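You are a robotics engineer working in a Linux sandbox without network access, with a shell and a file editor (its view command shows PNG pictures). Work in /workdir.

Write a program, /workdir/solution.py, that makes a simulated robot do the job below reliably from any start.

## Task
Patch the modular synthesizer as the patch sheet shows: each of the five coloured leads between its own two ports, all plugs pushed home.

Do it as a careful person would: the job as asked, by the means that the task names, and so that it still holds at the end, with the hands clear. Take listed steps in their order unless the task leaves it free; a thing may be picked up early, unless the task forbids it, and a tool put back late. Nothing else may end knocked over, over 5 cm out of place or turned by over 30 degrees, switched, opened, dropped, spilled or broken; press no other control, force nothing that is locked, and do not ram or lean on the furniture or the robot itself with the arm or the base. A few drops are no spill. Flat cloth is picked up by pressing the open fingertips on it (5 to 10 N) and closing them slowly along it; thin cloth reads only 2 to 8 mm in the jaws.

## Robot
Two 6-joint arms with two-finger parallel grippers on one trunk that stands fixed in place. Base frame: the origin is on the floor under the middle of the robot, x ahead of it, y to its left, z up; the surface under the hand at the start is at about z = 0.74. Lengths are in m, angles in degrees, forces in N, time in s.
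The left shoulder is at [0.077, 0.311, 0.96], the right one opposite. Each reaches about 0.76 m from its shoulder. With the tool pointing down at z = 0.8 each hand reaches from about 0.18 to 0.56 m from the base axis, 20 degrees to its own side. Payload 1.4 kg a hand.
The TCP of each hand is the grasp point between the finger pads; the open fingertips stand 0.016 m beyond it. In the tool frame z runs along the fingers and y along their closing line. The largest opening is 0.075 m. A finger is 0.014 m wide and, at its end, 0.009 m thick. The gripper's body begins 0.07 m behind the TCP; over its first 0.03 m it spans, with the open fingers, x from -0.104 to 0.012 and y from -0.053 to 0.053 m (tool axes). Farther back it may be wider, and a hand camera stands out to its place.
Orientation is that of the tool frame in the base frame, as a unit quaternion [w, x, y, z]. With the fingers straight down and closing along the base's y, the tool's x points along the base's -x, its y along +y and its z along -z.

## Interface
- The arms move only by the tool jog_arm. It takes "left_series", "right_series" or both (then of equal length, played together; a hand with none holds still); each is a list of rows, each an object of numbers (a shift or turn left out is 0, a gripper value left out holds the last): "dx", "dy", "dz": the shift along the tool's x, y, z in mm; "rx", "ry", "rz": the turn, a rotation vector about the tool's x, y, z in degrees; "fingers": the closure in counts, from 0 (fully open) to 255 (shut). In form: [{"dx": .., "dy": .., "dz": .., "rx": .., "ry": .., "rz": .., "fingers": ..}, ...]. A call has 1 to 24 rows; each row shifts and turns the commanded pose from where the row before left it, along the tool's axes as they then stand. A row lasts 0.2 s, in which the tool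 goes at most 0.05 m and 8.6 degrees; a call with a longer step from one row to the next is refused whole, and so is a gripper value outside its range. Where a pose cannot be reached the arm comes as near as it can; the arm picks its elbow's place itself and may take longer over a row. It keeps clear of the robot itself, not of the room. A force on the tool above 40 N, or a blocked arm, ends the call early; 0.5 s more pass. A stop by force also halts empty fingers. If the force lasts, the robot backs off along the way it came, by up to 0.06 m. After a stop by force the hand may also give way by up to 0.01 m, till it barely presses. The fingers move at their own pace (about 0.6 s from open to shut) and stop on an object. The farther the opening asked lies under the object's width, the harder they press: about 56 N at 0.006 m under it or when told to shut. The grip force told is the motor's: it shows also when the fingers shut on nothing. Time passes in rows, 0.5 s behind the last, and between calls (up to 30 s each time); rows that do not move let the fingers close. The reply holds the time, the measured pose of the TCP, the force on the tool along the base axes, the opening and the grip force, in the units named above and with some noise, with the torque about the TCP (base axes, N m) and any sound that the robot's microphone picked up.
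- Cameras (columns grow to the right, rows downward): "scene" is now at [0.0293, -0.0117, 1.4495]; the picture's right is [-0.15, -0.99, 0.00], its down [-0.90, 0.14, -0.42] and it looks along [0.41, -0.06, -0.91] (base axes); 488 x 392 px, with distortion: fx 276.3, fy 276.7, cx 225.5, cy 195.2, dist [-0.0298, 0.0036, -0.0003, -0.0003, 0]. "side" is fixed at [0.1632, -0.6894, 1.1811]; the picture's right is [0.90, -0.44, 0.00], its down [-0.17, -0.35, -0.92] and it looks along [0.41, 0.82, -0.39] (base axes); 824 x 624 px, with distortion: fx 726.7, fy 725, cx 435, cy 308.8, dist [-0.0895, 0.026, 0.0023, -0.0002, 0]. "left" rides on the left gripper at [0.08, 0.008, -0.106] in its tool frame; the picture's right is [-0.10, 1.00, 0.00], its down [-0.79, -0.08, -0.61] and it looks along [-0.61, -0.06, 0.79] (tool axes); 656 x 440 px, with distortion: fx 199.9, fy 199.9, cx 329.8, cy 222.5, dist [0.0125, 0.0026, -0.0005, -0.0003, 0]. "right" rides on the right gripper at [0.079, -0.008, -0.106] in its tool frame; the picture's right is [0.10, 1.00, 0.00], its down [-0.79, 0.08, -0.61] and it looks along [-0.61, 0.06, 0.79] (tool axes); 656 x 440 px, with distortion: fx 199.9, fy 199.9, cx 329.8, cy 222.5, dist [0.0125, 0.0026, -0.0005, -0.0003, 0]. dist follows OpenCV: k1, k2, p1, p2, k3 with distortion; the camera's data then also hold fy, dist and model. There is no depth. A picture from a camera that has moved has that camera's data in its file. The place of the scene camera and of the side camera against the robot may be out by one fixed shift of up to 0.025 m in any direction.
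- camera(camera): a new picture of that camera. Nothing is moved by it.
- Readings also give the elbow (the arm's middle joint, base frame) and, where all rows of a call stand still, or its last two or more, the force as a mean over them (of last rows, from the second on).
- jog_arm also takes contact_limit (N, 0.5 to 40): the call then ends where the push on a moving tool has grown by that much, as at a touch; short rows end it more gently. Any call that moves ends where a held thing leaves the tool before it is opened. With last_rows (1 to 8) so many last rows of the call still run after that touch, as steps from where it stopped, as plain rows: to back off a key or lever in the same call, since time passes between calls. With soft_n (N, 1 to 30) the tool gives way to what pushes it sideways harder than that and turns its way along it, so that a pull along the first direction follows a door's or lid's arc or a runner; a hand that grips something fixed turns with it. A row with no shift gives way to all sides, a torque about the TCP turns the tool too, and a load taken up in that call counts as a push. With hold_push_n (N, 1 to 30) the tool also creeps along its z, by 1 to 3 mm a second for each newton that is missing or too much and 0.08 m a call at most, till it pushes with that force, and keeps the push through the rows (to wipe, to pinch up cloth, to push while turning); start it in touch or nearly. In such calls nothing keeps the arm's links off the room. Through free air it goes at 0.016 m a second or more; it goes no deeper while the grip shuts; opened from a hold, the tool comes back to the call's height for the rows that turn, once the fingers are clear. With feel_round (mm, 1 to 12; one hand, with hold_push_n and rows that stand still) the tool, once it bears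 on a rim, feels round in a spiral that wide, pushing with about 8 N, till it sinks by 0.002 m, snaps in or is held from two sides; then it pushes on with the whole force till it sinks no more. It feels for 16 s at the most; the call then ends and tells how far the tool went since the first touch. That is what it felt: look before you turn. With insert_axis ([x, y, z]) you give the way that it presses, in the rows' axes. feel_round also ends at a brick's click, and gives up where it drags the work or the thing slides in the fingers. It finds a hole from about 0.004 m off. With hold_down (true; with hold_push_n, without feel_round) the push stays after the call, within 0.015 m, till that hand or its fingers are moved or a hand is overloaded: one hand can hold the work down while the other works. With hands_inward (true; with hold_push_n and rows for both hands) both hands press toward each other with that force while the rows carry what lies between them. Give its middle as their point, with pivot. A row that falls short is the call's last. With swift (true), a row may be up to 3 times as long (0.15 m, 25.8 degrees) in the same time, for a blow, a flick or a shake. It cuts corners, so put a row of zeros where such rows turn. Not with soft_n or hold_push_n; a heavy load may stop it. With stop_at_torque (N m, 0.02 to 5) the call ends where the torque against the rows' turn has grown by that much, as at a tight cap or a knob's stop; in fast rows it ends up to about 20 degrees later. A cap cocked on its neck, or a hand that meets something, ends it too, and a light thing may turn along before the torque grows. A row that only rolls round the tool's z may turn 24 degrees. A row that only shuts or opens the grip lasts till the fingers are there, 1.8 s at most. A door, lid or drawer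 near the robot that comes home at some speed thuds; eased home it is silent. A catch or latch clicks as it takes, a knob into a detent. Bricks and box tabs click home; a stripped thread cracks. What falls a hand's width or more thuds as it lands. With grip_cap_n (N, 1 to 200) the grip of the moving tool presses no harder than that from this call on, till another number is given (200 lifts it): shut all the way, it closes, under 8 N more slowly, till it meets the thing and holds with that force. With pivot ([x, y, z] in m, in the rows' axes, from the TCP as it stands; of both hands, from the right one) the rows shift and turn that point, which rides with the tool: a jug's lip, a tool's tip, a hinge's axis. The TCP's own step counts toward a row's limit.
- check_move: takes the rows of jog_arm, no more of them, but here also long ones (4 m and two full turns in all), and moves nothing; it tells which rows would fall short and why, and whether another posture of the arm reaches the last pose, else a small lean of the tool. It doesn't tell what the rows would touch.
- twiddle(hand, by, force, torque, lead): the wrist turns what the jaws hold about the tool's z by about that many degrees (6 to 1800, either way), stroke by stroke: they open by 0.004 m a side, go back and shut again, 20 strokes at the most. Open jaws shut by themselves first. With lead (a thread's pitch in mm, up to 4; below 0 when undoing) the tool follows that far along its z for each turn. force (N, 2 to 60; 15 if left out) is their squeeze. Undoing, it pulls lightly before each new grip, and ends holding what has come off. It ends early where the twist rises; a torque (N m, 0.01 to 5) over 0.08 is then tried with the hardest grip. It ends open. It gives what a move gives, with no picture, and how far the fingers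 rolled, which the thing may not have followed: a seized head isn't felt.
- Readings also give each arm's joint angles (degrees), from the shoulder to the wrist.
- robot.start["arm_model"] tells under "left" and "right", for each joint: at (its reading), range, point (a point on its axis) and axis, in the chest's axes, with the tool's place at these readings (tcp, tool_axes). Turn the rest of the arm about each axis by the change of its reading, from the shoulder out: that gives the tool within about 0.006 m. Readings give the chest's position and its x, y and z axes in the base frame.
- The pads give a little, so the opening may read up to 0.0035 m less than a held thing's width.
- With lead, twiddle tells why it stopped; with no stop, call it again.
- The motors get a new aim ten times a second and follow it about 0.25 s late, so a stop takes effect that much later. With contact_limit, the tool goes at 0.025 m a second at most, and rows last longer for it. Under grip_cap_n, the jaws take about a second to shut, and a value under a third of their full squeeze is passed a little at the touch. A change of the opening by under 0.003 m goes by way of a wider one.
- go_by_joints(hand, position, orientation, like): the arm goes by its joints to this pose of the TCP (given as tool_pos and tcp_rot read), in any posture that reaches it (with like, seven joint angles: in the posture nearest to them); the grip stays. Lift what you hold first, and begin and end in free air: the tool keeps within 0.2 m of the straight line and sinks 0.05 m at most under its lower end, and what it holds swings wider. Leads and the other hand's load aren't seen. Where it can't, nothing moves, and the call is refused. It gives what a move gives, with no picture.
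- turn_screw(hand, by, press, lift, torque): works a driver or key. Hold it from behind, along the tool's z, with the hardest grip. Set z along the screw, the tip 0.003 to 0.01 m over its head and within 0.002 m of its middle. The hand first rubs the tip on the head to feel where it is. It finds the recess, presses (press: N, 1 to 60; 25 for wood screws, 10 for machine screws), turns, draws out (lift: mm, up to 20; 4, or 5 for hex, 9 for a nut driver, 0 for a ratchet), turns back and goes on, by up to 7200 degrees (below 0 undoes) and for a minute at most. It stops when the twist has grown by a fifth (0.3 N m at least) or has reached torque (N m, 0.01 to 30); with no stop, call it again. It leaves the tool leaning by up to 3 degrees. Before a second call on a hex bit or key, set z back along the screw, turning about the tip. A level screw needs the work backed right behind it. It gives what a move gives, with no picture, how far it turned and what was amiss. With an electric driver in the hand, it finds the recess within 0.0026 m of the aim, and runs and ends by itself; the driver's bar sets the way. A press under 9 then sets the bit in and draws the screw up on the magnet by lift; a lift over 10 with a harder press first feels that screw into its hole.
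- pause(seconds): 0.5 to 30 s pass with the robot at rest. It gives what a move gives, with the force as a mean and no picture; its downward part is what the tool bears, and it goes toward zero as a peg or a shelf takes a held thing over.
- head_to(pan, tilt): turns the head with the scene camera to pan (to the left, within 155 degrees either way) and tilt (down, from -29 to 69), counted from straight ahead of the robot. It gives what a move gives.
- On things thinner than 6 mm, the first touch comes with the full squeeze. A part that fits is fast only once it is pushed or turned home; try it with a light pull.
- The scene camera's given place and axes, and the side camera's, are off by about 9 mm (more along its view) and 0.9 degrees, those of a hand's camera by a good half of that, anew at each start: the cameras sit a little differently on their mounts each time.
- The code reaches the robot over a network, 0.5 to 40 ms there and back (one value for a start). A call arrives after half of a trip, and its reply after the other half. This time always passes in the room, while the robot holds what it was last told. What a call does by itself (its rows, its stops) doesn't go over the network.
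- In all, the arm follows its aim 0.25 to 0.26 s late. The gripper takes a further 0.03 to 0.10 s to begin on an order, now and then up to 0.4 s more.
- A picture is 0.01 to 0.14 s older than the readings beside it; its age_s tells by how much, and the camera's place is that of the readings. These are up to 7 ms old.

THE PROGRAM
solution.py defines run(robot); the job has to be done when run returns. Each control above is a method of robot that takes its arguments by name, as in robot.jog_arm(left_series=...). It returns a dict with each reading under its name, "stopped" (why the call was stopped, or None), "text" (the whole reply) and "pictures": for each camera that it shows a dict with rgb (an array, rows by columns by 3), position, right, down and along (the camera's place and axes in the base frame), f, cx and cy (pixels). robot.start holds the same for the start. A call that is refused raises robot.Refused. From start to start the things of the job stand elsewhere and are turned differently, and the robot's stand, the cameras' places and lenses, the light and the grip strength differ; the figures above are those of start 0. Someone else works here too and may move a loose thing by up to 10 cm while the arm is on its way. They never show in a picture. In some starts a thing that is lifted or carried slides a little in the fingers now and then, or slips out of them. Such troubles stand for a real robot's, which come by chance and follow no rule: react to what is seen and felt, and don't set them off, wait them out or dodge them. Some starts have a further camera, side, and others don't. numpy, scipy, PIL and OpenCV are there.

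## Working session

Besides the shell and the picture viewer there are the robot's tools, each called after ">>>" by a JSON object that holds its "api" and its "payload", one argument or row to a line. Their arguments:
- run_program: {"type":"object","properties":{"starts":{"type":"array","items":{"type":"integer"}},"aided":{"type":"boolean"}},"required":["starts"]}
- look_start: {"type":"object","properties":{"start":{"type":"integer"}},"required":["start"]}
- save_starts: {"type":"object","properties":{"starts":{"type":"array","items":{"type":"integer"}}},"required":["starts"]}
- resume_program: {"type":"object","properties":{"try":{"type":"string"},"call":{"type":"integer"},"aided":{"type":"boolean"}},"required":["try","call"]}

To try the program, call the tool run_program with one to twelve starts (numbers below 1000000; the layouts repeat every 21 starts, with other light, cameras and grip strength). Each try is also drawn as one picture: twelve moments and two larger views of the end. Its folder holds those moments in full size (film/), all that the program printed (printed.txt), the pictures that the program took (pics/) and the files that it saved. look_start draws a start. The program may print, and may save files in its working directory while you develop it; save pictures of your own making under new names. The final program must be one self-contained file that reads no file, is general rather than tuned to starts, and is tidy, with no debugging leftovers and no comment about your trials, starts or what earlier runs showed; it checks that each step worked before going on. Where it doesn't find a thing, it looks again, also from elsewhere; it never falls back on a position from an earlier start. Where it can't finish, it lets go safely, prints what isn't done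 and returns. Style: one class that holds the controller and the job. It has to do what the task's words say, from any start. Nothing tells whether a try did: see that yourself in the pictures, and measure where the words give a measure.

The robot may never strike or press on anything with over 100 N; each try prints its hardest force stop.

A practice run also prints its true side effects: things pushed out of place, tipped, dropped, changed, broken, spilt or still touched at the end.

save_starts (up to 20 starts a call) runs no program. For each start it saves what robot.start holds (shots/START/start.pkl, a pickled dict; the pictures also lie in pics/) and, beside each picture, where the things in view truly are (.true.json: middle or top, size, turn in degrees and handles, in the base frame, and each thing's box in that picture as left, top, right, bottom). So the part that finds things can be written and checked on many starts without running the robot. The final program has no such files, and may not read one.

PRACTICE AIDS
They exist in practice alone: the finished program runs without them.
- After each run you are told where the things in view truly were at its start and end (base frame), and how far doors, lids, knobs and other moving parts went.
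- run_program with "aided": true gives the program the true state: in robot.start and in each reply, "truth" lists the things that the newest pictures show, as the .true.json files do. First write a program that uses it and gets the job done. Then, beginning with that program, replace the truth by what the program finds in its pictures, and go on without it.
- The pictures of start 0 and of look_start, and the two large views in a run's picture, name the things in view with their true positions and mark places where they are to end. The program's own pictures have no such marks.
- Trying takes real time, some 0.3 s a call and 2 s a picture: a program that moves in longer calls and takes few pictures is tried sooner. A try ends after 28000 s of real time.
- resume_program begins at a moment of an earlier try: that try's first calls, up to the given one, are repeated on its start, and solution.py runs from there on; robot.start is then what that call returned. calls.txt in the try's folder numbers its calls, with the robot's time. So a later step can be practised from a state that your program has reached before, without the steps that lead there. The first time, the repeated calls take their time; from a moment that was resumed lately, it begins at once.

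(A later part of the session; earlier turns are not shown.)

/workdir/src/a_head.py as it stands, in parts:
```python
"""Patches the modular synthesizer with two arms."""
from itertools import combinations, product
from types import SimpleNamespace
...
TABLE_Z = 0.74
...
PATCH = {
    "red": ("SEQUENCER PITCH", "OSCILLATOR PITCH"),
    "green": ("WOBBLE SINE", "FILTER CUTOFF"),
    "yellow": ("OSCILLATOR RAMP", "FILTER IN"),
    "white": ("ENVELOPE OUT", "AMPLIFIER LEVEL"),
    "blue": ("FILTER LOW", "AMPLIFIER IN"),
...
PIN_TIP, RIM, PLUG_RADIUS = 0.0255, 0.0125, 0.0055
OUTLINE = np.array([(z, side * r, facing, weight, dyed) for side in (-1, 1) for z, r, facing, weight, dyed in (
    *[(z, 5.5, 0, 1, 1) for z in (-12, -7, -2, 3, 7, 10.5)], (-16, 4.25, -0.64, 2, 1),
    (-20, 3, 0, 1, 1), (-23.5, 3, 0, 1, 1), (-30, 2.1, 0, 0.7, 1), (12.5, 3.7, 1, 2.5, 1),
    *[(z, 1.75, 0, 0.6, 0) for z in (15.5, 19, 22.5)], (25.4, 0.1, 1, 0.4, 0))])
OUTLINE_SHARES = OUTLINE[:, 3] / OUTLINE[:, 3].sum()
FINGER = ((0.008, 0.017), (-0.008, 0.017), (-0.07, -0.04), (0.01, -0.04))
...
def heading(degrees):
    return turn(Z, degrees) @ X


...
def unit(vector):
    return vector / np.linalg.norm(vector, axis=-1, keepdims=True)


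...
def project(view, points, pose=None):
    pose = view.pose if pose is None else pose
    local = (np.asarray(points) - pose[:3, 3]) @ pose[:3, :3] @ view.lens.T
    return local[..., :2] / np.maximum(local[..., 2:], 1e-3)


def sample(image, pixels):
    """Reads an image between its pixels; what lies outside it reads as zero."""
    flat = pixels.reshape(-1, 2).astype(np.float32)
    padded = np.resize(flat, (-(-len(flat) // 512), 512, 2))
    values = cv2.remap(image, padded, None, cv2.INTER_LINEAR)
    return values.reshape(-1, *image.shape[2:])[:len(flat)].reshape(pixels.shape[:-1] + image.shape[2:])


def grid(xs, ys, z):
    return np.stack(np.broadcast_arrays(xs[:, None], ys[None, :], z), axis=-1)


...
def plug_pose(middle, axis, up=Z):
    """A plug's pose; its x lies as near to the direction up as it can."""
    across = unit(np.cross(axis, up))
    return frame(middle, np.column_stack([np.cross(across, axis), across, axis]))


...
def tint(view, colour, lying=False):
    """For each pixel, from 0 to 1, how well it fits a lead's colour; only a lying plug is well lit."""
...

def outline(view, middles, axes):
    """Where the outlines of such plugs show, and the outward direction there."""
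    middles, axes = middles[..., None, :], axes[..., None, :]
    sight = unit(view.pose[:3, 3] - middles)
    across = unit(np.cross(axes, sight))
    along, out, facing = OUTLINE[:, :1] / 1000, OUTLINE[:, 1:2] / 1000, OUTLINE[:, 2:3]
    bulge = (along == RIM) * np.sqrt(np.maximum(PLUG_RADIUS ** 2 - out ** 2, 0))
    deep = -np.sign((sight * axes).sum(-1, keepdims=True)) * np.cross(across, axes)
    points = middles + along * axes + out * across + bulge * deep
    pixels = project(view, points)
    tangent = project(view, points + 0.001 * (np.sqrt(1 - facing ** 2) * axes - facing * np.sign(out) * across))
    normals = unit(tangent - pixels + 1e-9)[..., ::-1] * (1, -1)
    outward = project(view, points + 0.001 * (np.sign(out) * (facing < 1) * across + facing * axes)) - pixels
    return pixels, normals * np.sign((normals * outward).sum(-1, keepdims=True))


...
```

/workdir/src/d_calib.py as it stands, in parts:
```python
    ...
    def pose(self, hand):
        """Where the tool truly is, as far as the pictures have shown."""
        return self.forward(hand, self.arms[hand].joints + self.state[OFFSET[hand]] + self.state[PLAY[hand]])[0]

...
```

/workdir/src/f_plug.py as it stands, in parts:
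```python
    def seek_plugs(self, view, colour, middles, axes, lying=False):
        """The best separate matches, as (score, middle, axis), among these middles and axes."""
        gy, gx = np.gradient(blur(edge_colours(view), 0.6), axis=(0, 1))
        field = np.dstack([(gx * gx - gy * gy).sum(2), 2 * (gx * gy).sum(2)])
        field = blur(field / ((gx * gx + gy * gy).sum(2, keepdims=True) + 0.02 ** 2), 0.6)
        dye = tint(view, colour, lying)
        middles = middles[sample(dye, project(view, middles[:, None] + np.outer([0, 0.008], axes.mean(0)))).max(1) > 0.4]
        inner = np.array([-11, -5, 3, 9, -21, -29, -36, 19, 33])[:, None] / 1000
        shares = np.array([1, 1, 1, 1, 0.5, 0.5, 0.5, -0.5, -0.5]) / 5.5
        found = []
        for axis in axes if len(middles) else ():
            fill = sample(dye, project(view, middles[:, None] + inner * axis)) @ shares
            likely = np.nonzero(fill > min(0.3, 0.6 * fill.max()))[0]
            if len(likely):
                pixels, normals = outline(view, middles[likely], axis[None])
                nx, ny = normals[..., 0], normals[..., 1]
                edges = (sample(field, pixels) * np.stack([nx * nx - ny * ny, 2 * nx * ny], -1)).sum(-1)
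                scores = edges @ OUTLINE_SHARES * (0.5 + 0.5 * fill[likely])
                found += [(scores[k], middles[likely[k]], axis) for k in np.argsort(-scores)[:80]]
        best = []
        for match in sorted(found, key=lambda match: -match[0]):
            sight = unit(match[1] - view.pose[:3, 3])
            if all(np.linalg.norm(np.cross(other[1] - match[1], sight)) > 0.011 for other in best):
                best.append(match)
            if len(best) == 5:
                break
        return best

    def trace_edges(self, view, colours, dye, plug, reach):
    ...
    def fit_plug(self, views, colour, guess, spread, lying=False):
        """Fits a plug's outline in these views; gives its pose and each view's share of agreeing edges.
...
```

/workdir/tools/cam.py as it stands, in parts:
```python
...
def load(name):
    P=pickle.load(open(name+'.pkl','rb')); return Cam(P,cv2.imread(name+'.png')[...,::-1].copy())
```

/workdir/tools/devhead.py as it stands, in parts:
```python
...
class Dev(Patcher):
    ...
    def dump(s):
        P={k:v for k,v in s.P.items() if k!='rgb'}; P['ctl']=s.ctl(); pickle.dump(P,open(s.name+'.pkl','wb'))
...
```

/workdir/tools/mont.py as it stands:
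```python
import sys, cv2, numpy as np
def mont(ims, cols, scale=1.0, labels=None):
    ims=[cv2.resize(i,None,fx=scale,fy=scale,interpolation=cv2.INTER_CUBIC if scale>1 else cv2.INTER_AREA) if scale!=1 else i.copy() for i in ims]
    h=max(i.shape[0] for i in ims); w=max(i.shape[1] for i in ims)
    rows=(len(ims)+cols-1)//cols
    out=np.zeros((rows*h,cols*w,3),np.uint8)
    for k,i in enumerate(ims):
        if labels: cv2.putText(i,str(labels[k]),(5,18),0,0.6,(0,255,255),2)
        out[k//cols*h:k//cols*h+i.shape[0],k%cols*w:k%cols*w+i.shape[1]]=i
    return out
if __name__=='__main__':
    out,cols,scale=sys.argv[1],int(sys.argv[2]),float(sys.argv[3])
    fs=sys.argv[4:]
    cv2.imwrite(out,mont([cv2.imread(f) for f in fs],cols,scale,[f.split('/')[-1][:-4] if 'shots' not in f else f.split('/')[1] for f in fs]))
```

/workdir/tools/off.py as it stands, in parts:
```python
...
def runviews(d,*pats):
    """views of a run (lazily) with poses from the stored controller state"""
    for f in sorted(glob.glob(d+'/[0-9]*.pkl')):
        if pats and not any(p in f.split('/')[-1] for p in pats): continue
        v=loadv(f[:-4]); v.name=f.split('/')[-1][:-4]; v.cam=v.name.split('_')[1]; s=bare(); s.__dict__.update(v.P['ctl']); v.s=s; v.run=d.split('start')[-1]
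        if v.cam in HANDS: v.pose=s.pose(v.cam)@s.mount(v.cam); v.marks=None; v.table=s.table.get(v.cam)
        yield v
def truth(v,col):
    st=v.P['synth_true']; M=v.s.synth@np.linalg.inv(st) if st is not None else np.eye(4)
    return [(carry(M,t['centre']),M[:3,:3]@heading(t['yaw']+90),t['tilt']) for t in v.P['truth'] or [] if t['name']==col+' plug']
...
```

```bash
cd /workdir && python - <<'E'
s=open('src/a_head.py').read()
s=s.replace('''OUTLINE_SHARES =''','''# Places beside a plug, in the same form, where neither an edge nor its colour belongs.
BARE = np.array([(z, side * r, 0) for side in (-1, 1) for z, r in (
    (-33, 6), (-27, 6), (-9, 9), (0, 9), (9, 9), (17, 5.5), (21, 5.5), (25, 5.5))])
OUTLINE_SHARES =''')
s=s.replace("def outline(view, middles, axes):","def outline(view, middles, axes, shape=OUTLINE):").replace("OUTLINE[:, :1] / 1000, OUTLINE[:, 1:2] / 1000, OUTLINE[:, 2:3]","shape[:, :1] / 1000, shape[:, 1:2] / 1000, shape[:, 2:3]")
open('src/a_head.py','w').write(s)
s=open('src/f_plug.py').read()
i=s.index("        found = []\n        for axis in axes if"); j=s.index("        best = []")
s=s[:i]+'''
        def edges_at(pixels, normals):
            nx, ny = normals[..., 0], normals[..., 1]
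            return (sample(field, pixels) * np.stack([nx * nx - ny * ny, 2 * nx * ny], -1)).sum(-1)
        found = []
        for axis in axes if len(middles) else ():
            fill = sample(dye, project(view, middles[:, None] + inner * axis)) @ shares
            likely = np.nonzero(fill > min(0.3, 0.6 * fill.max()))[0]
            if len(likely):
                scores = edges_at(*outline(view, middles[likely], axis[None])) @ OUTLINE_SHARES * (0.5 + 0.5 * fill[likely])
                top = np.argsort(-scores)[:200]
                pixels, normals = outline(view, middles[likely[top]], axis[None], BARE)
                stray = edges_at(pixels, normals).clip(0) + lying * sample(dye, pixels)
                found += zip(scores[top] - 0.3 * stray.mean(axis=1), middles[likely[top]], [axis] * len(top))
'''+s[j:]
s=s.replace('''        best = []
        for match in sorted(found, key=lambda match: -match[0]):
            sight = unit(match[1] - view.pose[:3, 3])
            if all(np.linalg.norm(np.cross(other[1] - match[1], sight)) > 0.011 for other in best):
                best.append(match)
            if len(best) == 5:
                break
        return best
''','''        best = []
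        while found and len(best) < 5:
            best.append(max(found, key=lambda match: match[0]))
            apart = np.cross([match[1] - best[-1][1] for match in found], unit(best[-1][1] - view.pose[:3, 3]))
            found = list(compress(found, np.linalg.norm(apart, axis=1) > 0.011))
        return best
''')
open('src/f_plug.py','w').write(s)
s=open('src/a_head.py').read().replace("import combinations, product","import combinations, compress, product"); open('src/a_head.py','w').write(s)
E
cat > /tmp/l1.py <<'E'
exec(open('/workdir/tools/off.py').read())
table = grid(np.arange(0.16, 0.68, 0.0015), np.arange(-0.48, 0.48, 0.0015), TABLE_Z + PLUG_RADIUS).reshape(-1, 3)
axes = np.array([heading(angle) for angle in range(0, 360, 8)]); R=[]
for d in sorted(glob.glob('runs/030_start*'))[int(sys.argv[1])::2]:
  for v in runviews(d,'over0','over1'):
    s=v.s; near = table[np.linalg.norm(table - v.pose[:3, 3], axis=1) < 0.45]
    for col in PATCH:
        tr=truth(v,col)
        for sc,m,a in s.seek_plugs(v,col,near,axes,True)[:3]:
            if sc<.1: continue
            P,(q,)=s.fit_plug([v],col,plug_pose(m,a),[0.0005, 0.002, 0.002, 0.1, 0.01],True)
            e=min([(np.linalg.norm(c-P[:3,3])*1000,np.degrees(np.arccos((ax@P[:3,2]).clip(-1,1)))) for c,ax,_ in tr]+[(999,0)])
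            R.append((v.run,v.name[4:],col,sc,q,*e,np.linalg.norm(m-v.pose[:3,3]),P[:2,3]))
pickle.dump(R,open(f'/tmp/ly{sys.argv[1]}.pkl','wb'))
E
export OMP_NUM_THREADS=1 OPENBLAS_NUM_THREADS=1; time (timeout 500 python /tmp/l1.py 0 & timeout 500 python /tmp/l1.py 1; wait)
cat > /tmp/l2.py <<'E'
import pickle,numpy as np
R=pickle.load(open('/tmp/ly0.pkl','rb'))+pickle.load(open('/tmp/ly1.pkl','rb'))
T=np.array([r[3:8] for r in R if r[5]<14 and r[6]<30]); print(len(T),np.percentile(T,[1,5,25,50,95],axis=0).round(2))
for r in sorted([r for r in R if not(r[5]<14 and r[6]<30)],key=lambda r:-r[3]-r[4])[:22]: print(*r[:3],np.round(r[3:8],2),r[8].round(3))
for run in sorted({r[0] for r in R}): print(run,[(c[0],round(max([r[3] for r in R if r[0]==run and r[2]==c and r[5]<14 and 'over0' in r[1]]+[0]),2)) for c in ('red','green','yellow','white','blue')].__repr__().replace('np.float64',''))
E
python /tmp/l2.py
```

```text
real	8m20.034s
user	14m55.887s
sys	1m11.288s
Traceback (most recent call last):
  File "/tmp/l2.py", line 2, in <module>
    R=pickle.load(open('/tmp/ly0.pkl','rb'))+pickle.load(open('/tmp/ly1.pkl','rb'))
                  ~~~~^^^^^^^^^^^^^^^^^^^^^
FileNotFoundError: [Errno 2] No such file or directory: '/tmp/ly0.pkl'
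```

```bash
cd /workdir && cat > /tmp/p1.py <<'E'
exec(open('/workdir/tools/off.py').read())
import cProfile,pstats
table = grid(np.arange(0.16, 0.68, 0.0015), np.arange(-0.48, 0.48, 0.0015), TABLE_Z + PLUG_RADIUS).reshape(-1, 3)
axes = np.array([heading(angle) for angle in range(0, 360, 8)])
v=next(runviews('runs/030_start22','over0')); s=v.s; near = table[np.linalg.norm(table - v.pose[:3, 3], axis=1) < 0.45]
pr=cProfile.Profile(); pr.enable()
for col in PATCH:
    t=time.time(); m=s.seek_plugs(v,col,near,axes,True); print(col,round(time.time()-t,2),(sample(tint(v,col,True),project(v,near))>.4).sum(),[round(float(x[0]),2) for x in m])
pr.disable(); pstats.Stats(pr).sort_stats('tottime').print_stats(7)
E
timeout 200 python /tmp/p1.py | cut -c1-150 | grep -v '^$'
```

```text
red 1.11 1579 [0.5, 0.5, 0.4, 0.34, 0.32]
green 0.13 0 []
yellow 0.47 326 [0.37, 0.22, 0.2, 0.19, 0.16]
white 2.59 3249 [0.56, 0.54, 0.27, 0.26, 0.25]
blue 1.09 953 [0.5, 0.49, 0.33, 0.32, 0.28]
         226904 function calls in 5.585 seconds
   Ordered by: internal time
   List reduced from 87 to 7 due to restriction <7>
   ncalls  tottime  percall  cumtime  percall filename:lineno(function)
     1270    1.726    0.001    1.727    0.001 <string>:167(project)
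      360    1.365    0.004    3.270    0.009 <string>:230(outline)
     2605    0.725    0.000    0.725    0.000 {method 'reduce' of 'numpy.ufunc' objects}
        5    0.465    0.093    5.374    1.075 <string>:628(seek_plugs)
       10    0.222    0.022    0.308    0.031 <string>:207(tint)
      730    0.181    0.000    0.181    0.000 {remap}
      360    0.112    0.000    0.502    0.001 <string>:638(edges_at)
```

```bash
cd /workdir && python - <<'E'
s=open('src/a_head.py').read()
s=s.replace('''    local = (np.asarray(points) - pose[:3, 3]) @ pose[:3, :3] @ view.lens.T
    return local[..., :2] / np.maximum(local[..., 2:], 1e-3)
''','''    matrix = view.lens @ pose[:3, :3].T
    local = matrix @ np.reshape(points, (-1, 3)).T - (matrix @ pose[:3, 3])[:, None]
    return (local[:2] / np.maximum(local[2], 1e-3)).T.reshape(*np.shape(points)[:-1], 2)
''')
s=s.replace('''    return vector / np.linalg.norm(vector, axis=-1, keepdims=True)''','''    return vector / np.sqrt(np.einsum("...i,...i", vector, vector))[..., None]''')
open('src/a_head.py','w').write(s)
E
timeout 200 python /tmp/p1.py | cut -c1-150 | grep -v '^$'; sed -i "s/runviews(d,'over0','over1')/runviews(d,'over0')/; s/\[int(sys.argv\[1\])::2\]//" /tmp/l1.py; sed -i "s/+pickle.load(open('\/tmp\/ly1.pkl','rb'))//" /tmp/l2.py; time timeout 400 python /tmp/l1.py 0; python /tmp/l2.py
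```

```text
red 1.22 1579 [0.5, 0.5, 0.4, 0.34, 0.32]
green 0.18 0 []
yellow 0.62 326 [0.37, 0.22, 0.2, 0.19, 0.16]
white 2.32 3249 [0.56, 0.54, 0.27, 0.26, 0.25]
blue 0.78 953 [0.5, 0.49, 0.33, 0.32, 0.28]
         234694 function calls in 5.360 seconds
   Ordered by: internal time
   List reduced from 92 to 7 due to restriction <7>
   ncalls  tottime  percall  cumtime  percall filename:lineno(function)
      360    1.586    0.004    2.597    0.007 <string>:231(outline)
     1270    0.748    0.001    0.791    0.001 <string>:167(project)
        5    0.605    0.121    5.103    1.021 <string>:629(seek_plugs)
     1505    0.545    0.000    0.545    0.000 {method 'reduce' of 'numpy.ufunc' objects}
       10    0.321    0.032    0.432    0.043 <string>:208(tint)
      730    0.263    0.000    0.263    0.000 {remap}
      740    0.147    0.000    0.147    0.000 {method 'ravel' of 'numpy.ndarray' objects}
179 [[ 0.23  0.27  0.77  0.05  0.35]
 [ 0.28  0.41  1.06  0.1   0.35]
 [ 0.42  0.63  2.11  0.39  0.37]
 [ 0.47  0.69  5.91  0.78  0.39]
 [ 0.54  0.78 11.62  2.26  0.45]]
36 left_over0 red [ 0.55  0.72  7.47 98.35  0.43] [ 0.392 -0.078]
21 right_over0 red [ 0.46  0.79 15.05  0.48  0.35] [ 0.359 -0.133]
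36 right_over0 red [ 0.44  0.71  6.86 89.65  0.37] [ 0.39  -0.078]
21 right_over0 green [ 0.37  0.72 16.33  0.04  0.43] [ 0.501 -0.233]
23 right_over0 white [  0.27   0.48 120.82  84.88   0.44] [ 0.528 -0.052]
22 right_over0 red [  0.34   0.4  121.96 179.3    0.34] [ 0.272 -0.082]
31 left_over0 red [  0.45   0.28 120.73 171.5    0.45] [ 0.261 -0.155]
24 right_over0 red [  0.37   0.34 125.89 179.49   0.37] [0.262 0.007]
36 right_over0 blue [  0.4    0.31 127.23 176.2    0.37] [0.262 0.008]
23 right_over0 blue [  0.4    0.31 133.21 173.     0.38] [0.253 0.041]
22 right_over0 blue [  0.39   0.31 134.99 172.74   0.41] [0.26  0.094]
24 left_over0 green [  0.37   0.33 137.67 172.64   0.38] [ 0.265 -0.035]
33 right_over0 green [ 0.43  0.27 73.7   2.53  0.33] [ 0.258 -0.104]
36 right_over0 red [  0.39   0.3  135.37  85.2    0.34] [ 0.263 -0.137]
21 right_over0 red [  0.35   0.34 123.51 176.48   0.35] [ 0.269 -0.051]
33 right_over0 blue [  0.39   0.3  130.75 175.12   0.41] [0.272 0.081]
38 left_over0 red [  0.4    0.29 130.75 172.93   0.42] [ 0.261 -0.116]
29 right_over0 blue [  0.41   0.27 130.99 170.73   0.37] [0.276 0.021]
33 right_over0 red [  0.34   0.34 122.82 173.07   0.33] [ 0.299 -0.138]
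32 left_over0 white [  0.22   0.45 150.26  65.01   0.43] [0.53  0.088]
33 left_over0 white [  0.24   0.43 124.5   92.96   0.44] [0.513 0.055]
32 right_over0 blue [  0.37   0.3  127.96 175.75   0.4 ] [0.303 0.065]
21 [('r', (0.49)), ('g', 0), ('y', (0.4)), ('w', (0.48)), ('b', (0.53))]
22 [('r', (0.5)), ('g', (0.33)), ('y', (0.37)), ('w', (0.59)), ('b', (0.52))]
23 [('r', (0.53)), ('g', (0.47)), ('y', (0.4)), ('w', (0.52)), ('b', (0.53))]
24 [('r', (0.53)), ('g', (0.51)), ('y', (0.47)), ('w', (0.55)), ('b', (0.5))]
29 [('r', (0.43)), ('g', (0.42)), ('y', (0.39)), ('w', (0.53)), ('b', (0.52))]
31 [('r', (0.48)), ('g', (0.41)), ('y', (0.52)), ('w', (0.48)), ('b', (0.55))]
32 [('r', (0.55)), ('g', (0.4)), ('y', (0.28)), ('w', (0.53)), ('b', (0.46))]
33 [('r', (0.5)), ('g', (0.47)), ('y', (0.28)), ('w', (0.46)), ('b', (0.53))]
35 [('r', (0.48)), ('g', (0.44)), ('y', (0.23)), ('w', (0.53)), ('b', (0.52))]
36 [('r', (0.55)), ('g', (0.47)), ('y', (0.42)), ('w', (0.56)), ('b', (0.49))]
37 [('r', (0.49)), ('g', (0.29)), ('y', (0.46)), ('w', (0.53)), ('b', (0.49))]
38 [('r', (0.53)), ('g', (0.37)), ('y', (0.31)), ('w', (0.55)), ('b', (0.5))]
real	6m33.427s
user	10m26.475s
sys	0m32.343s
```

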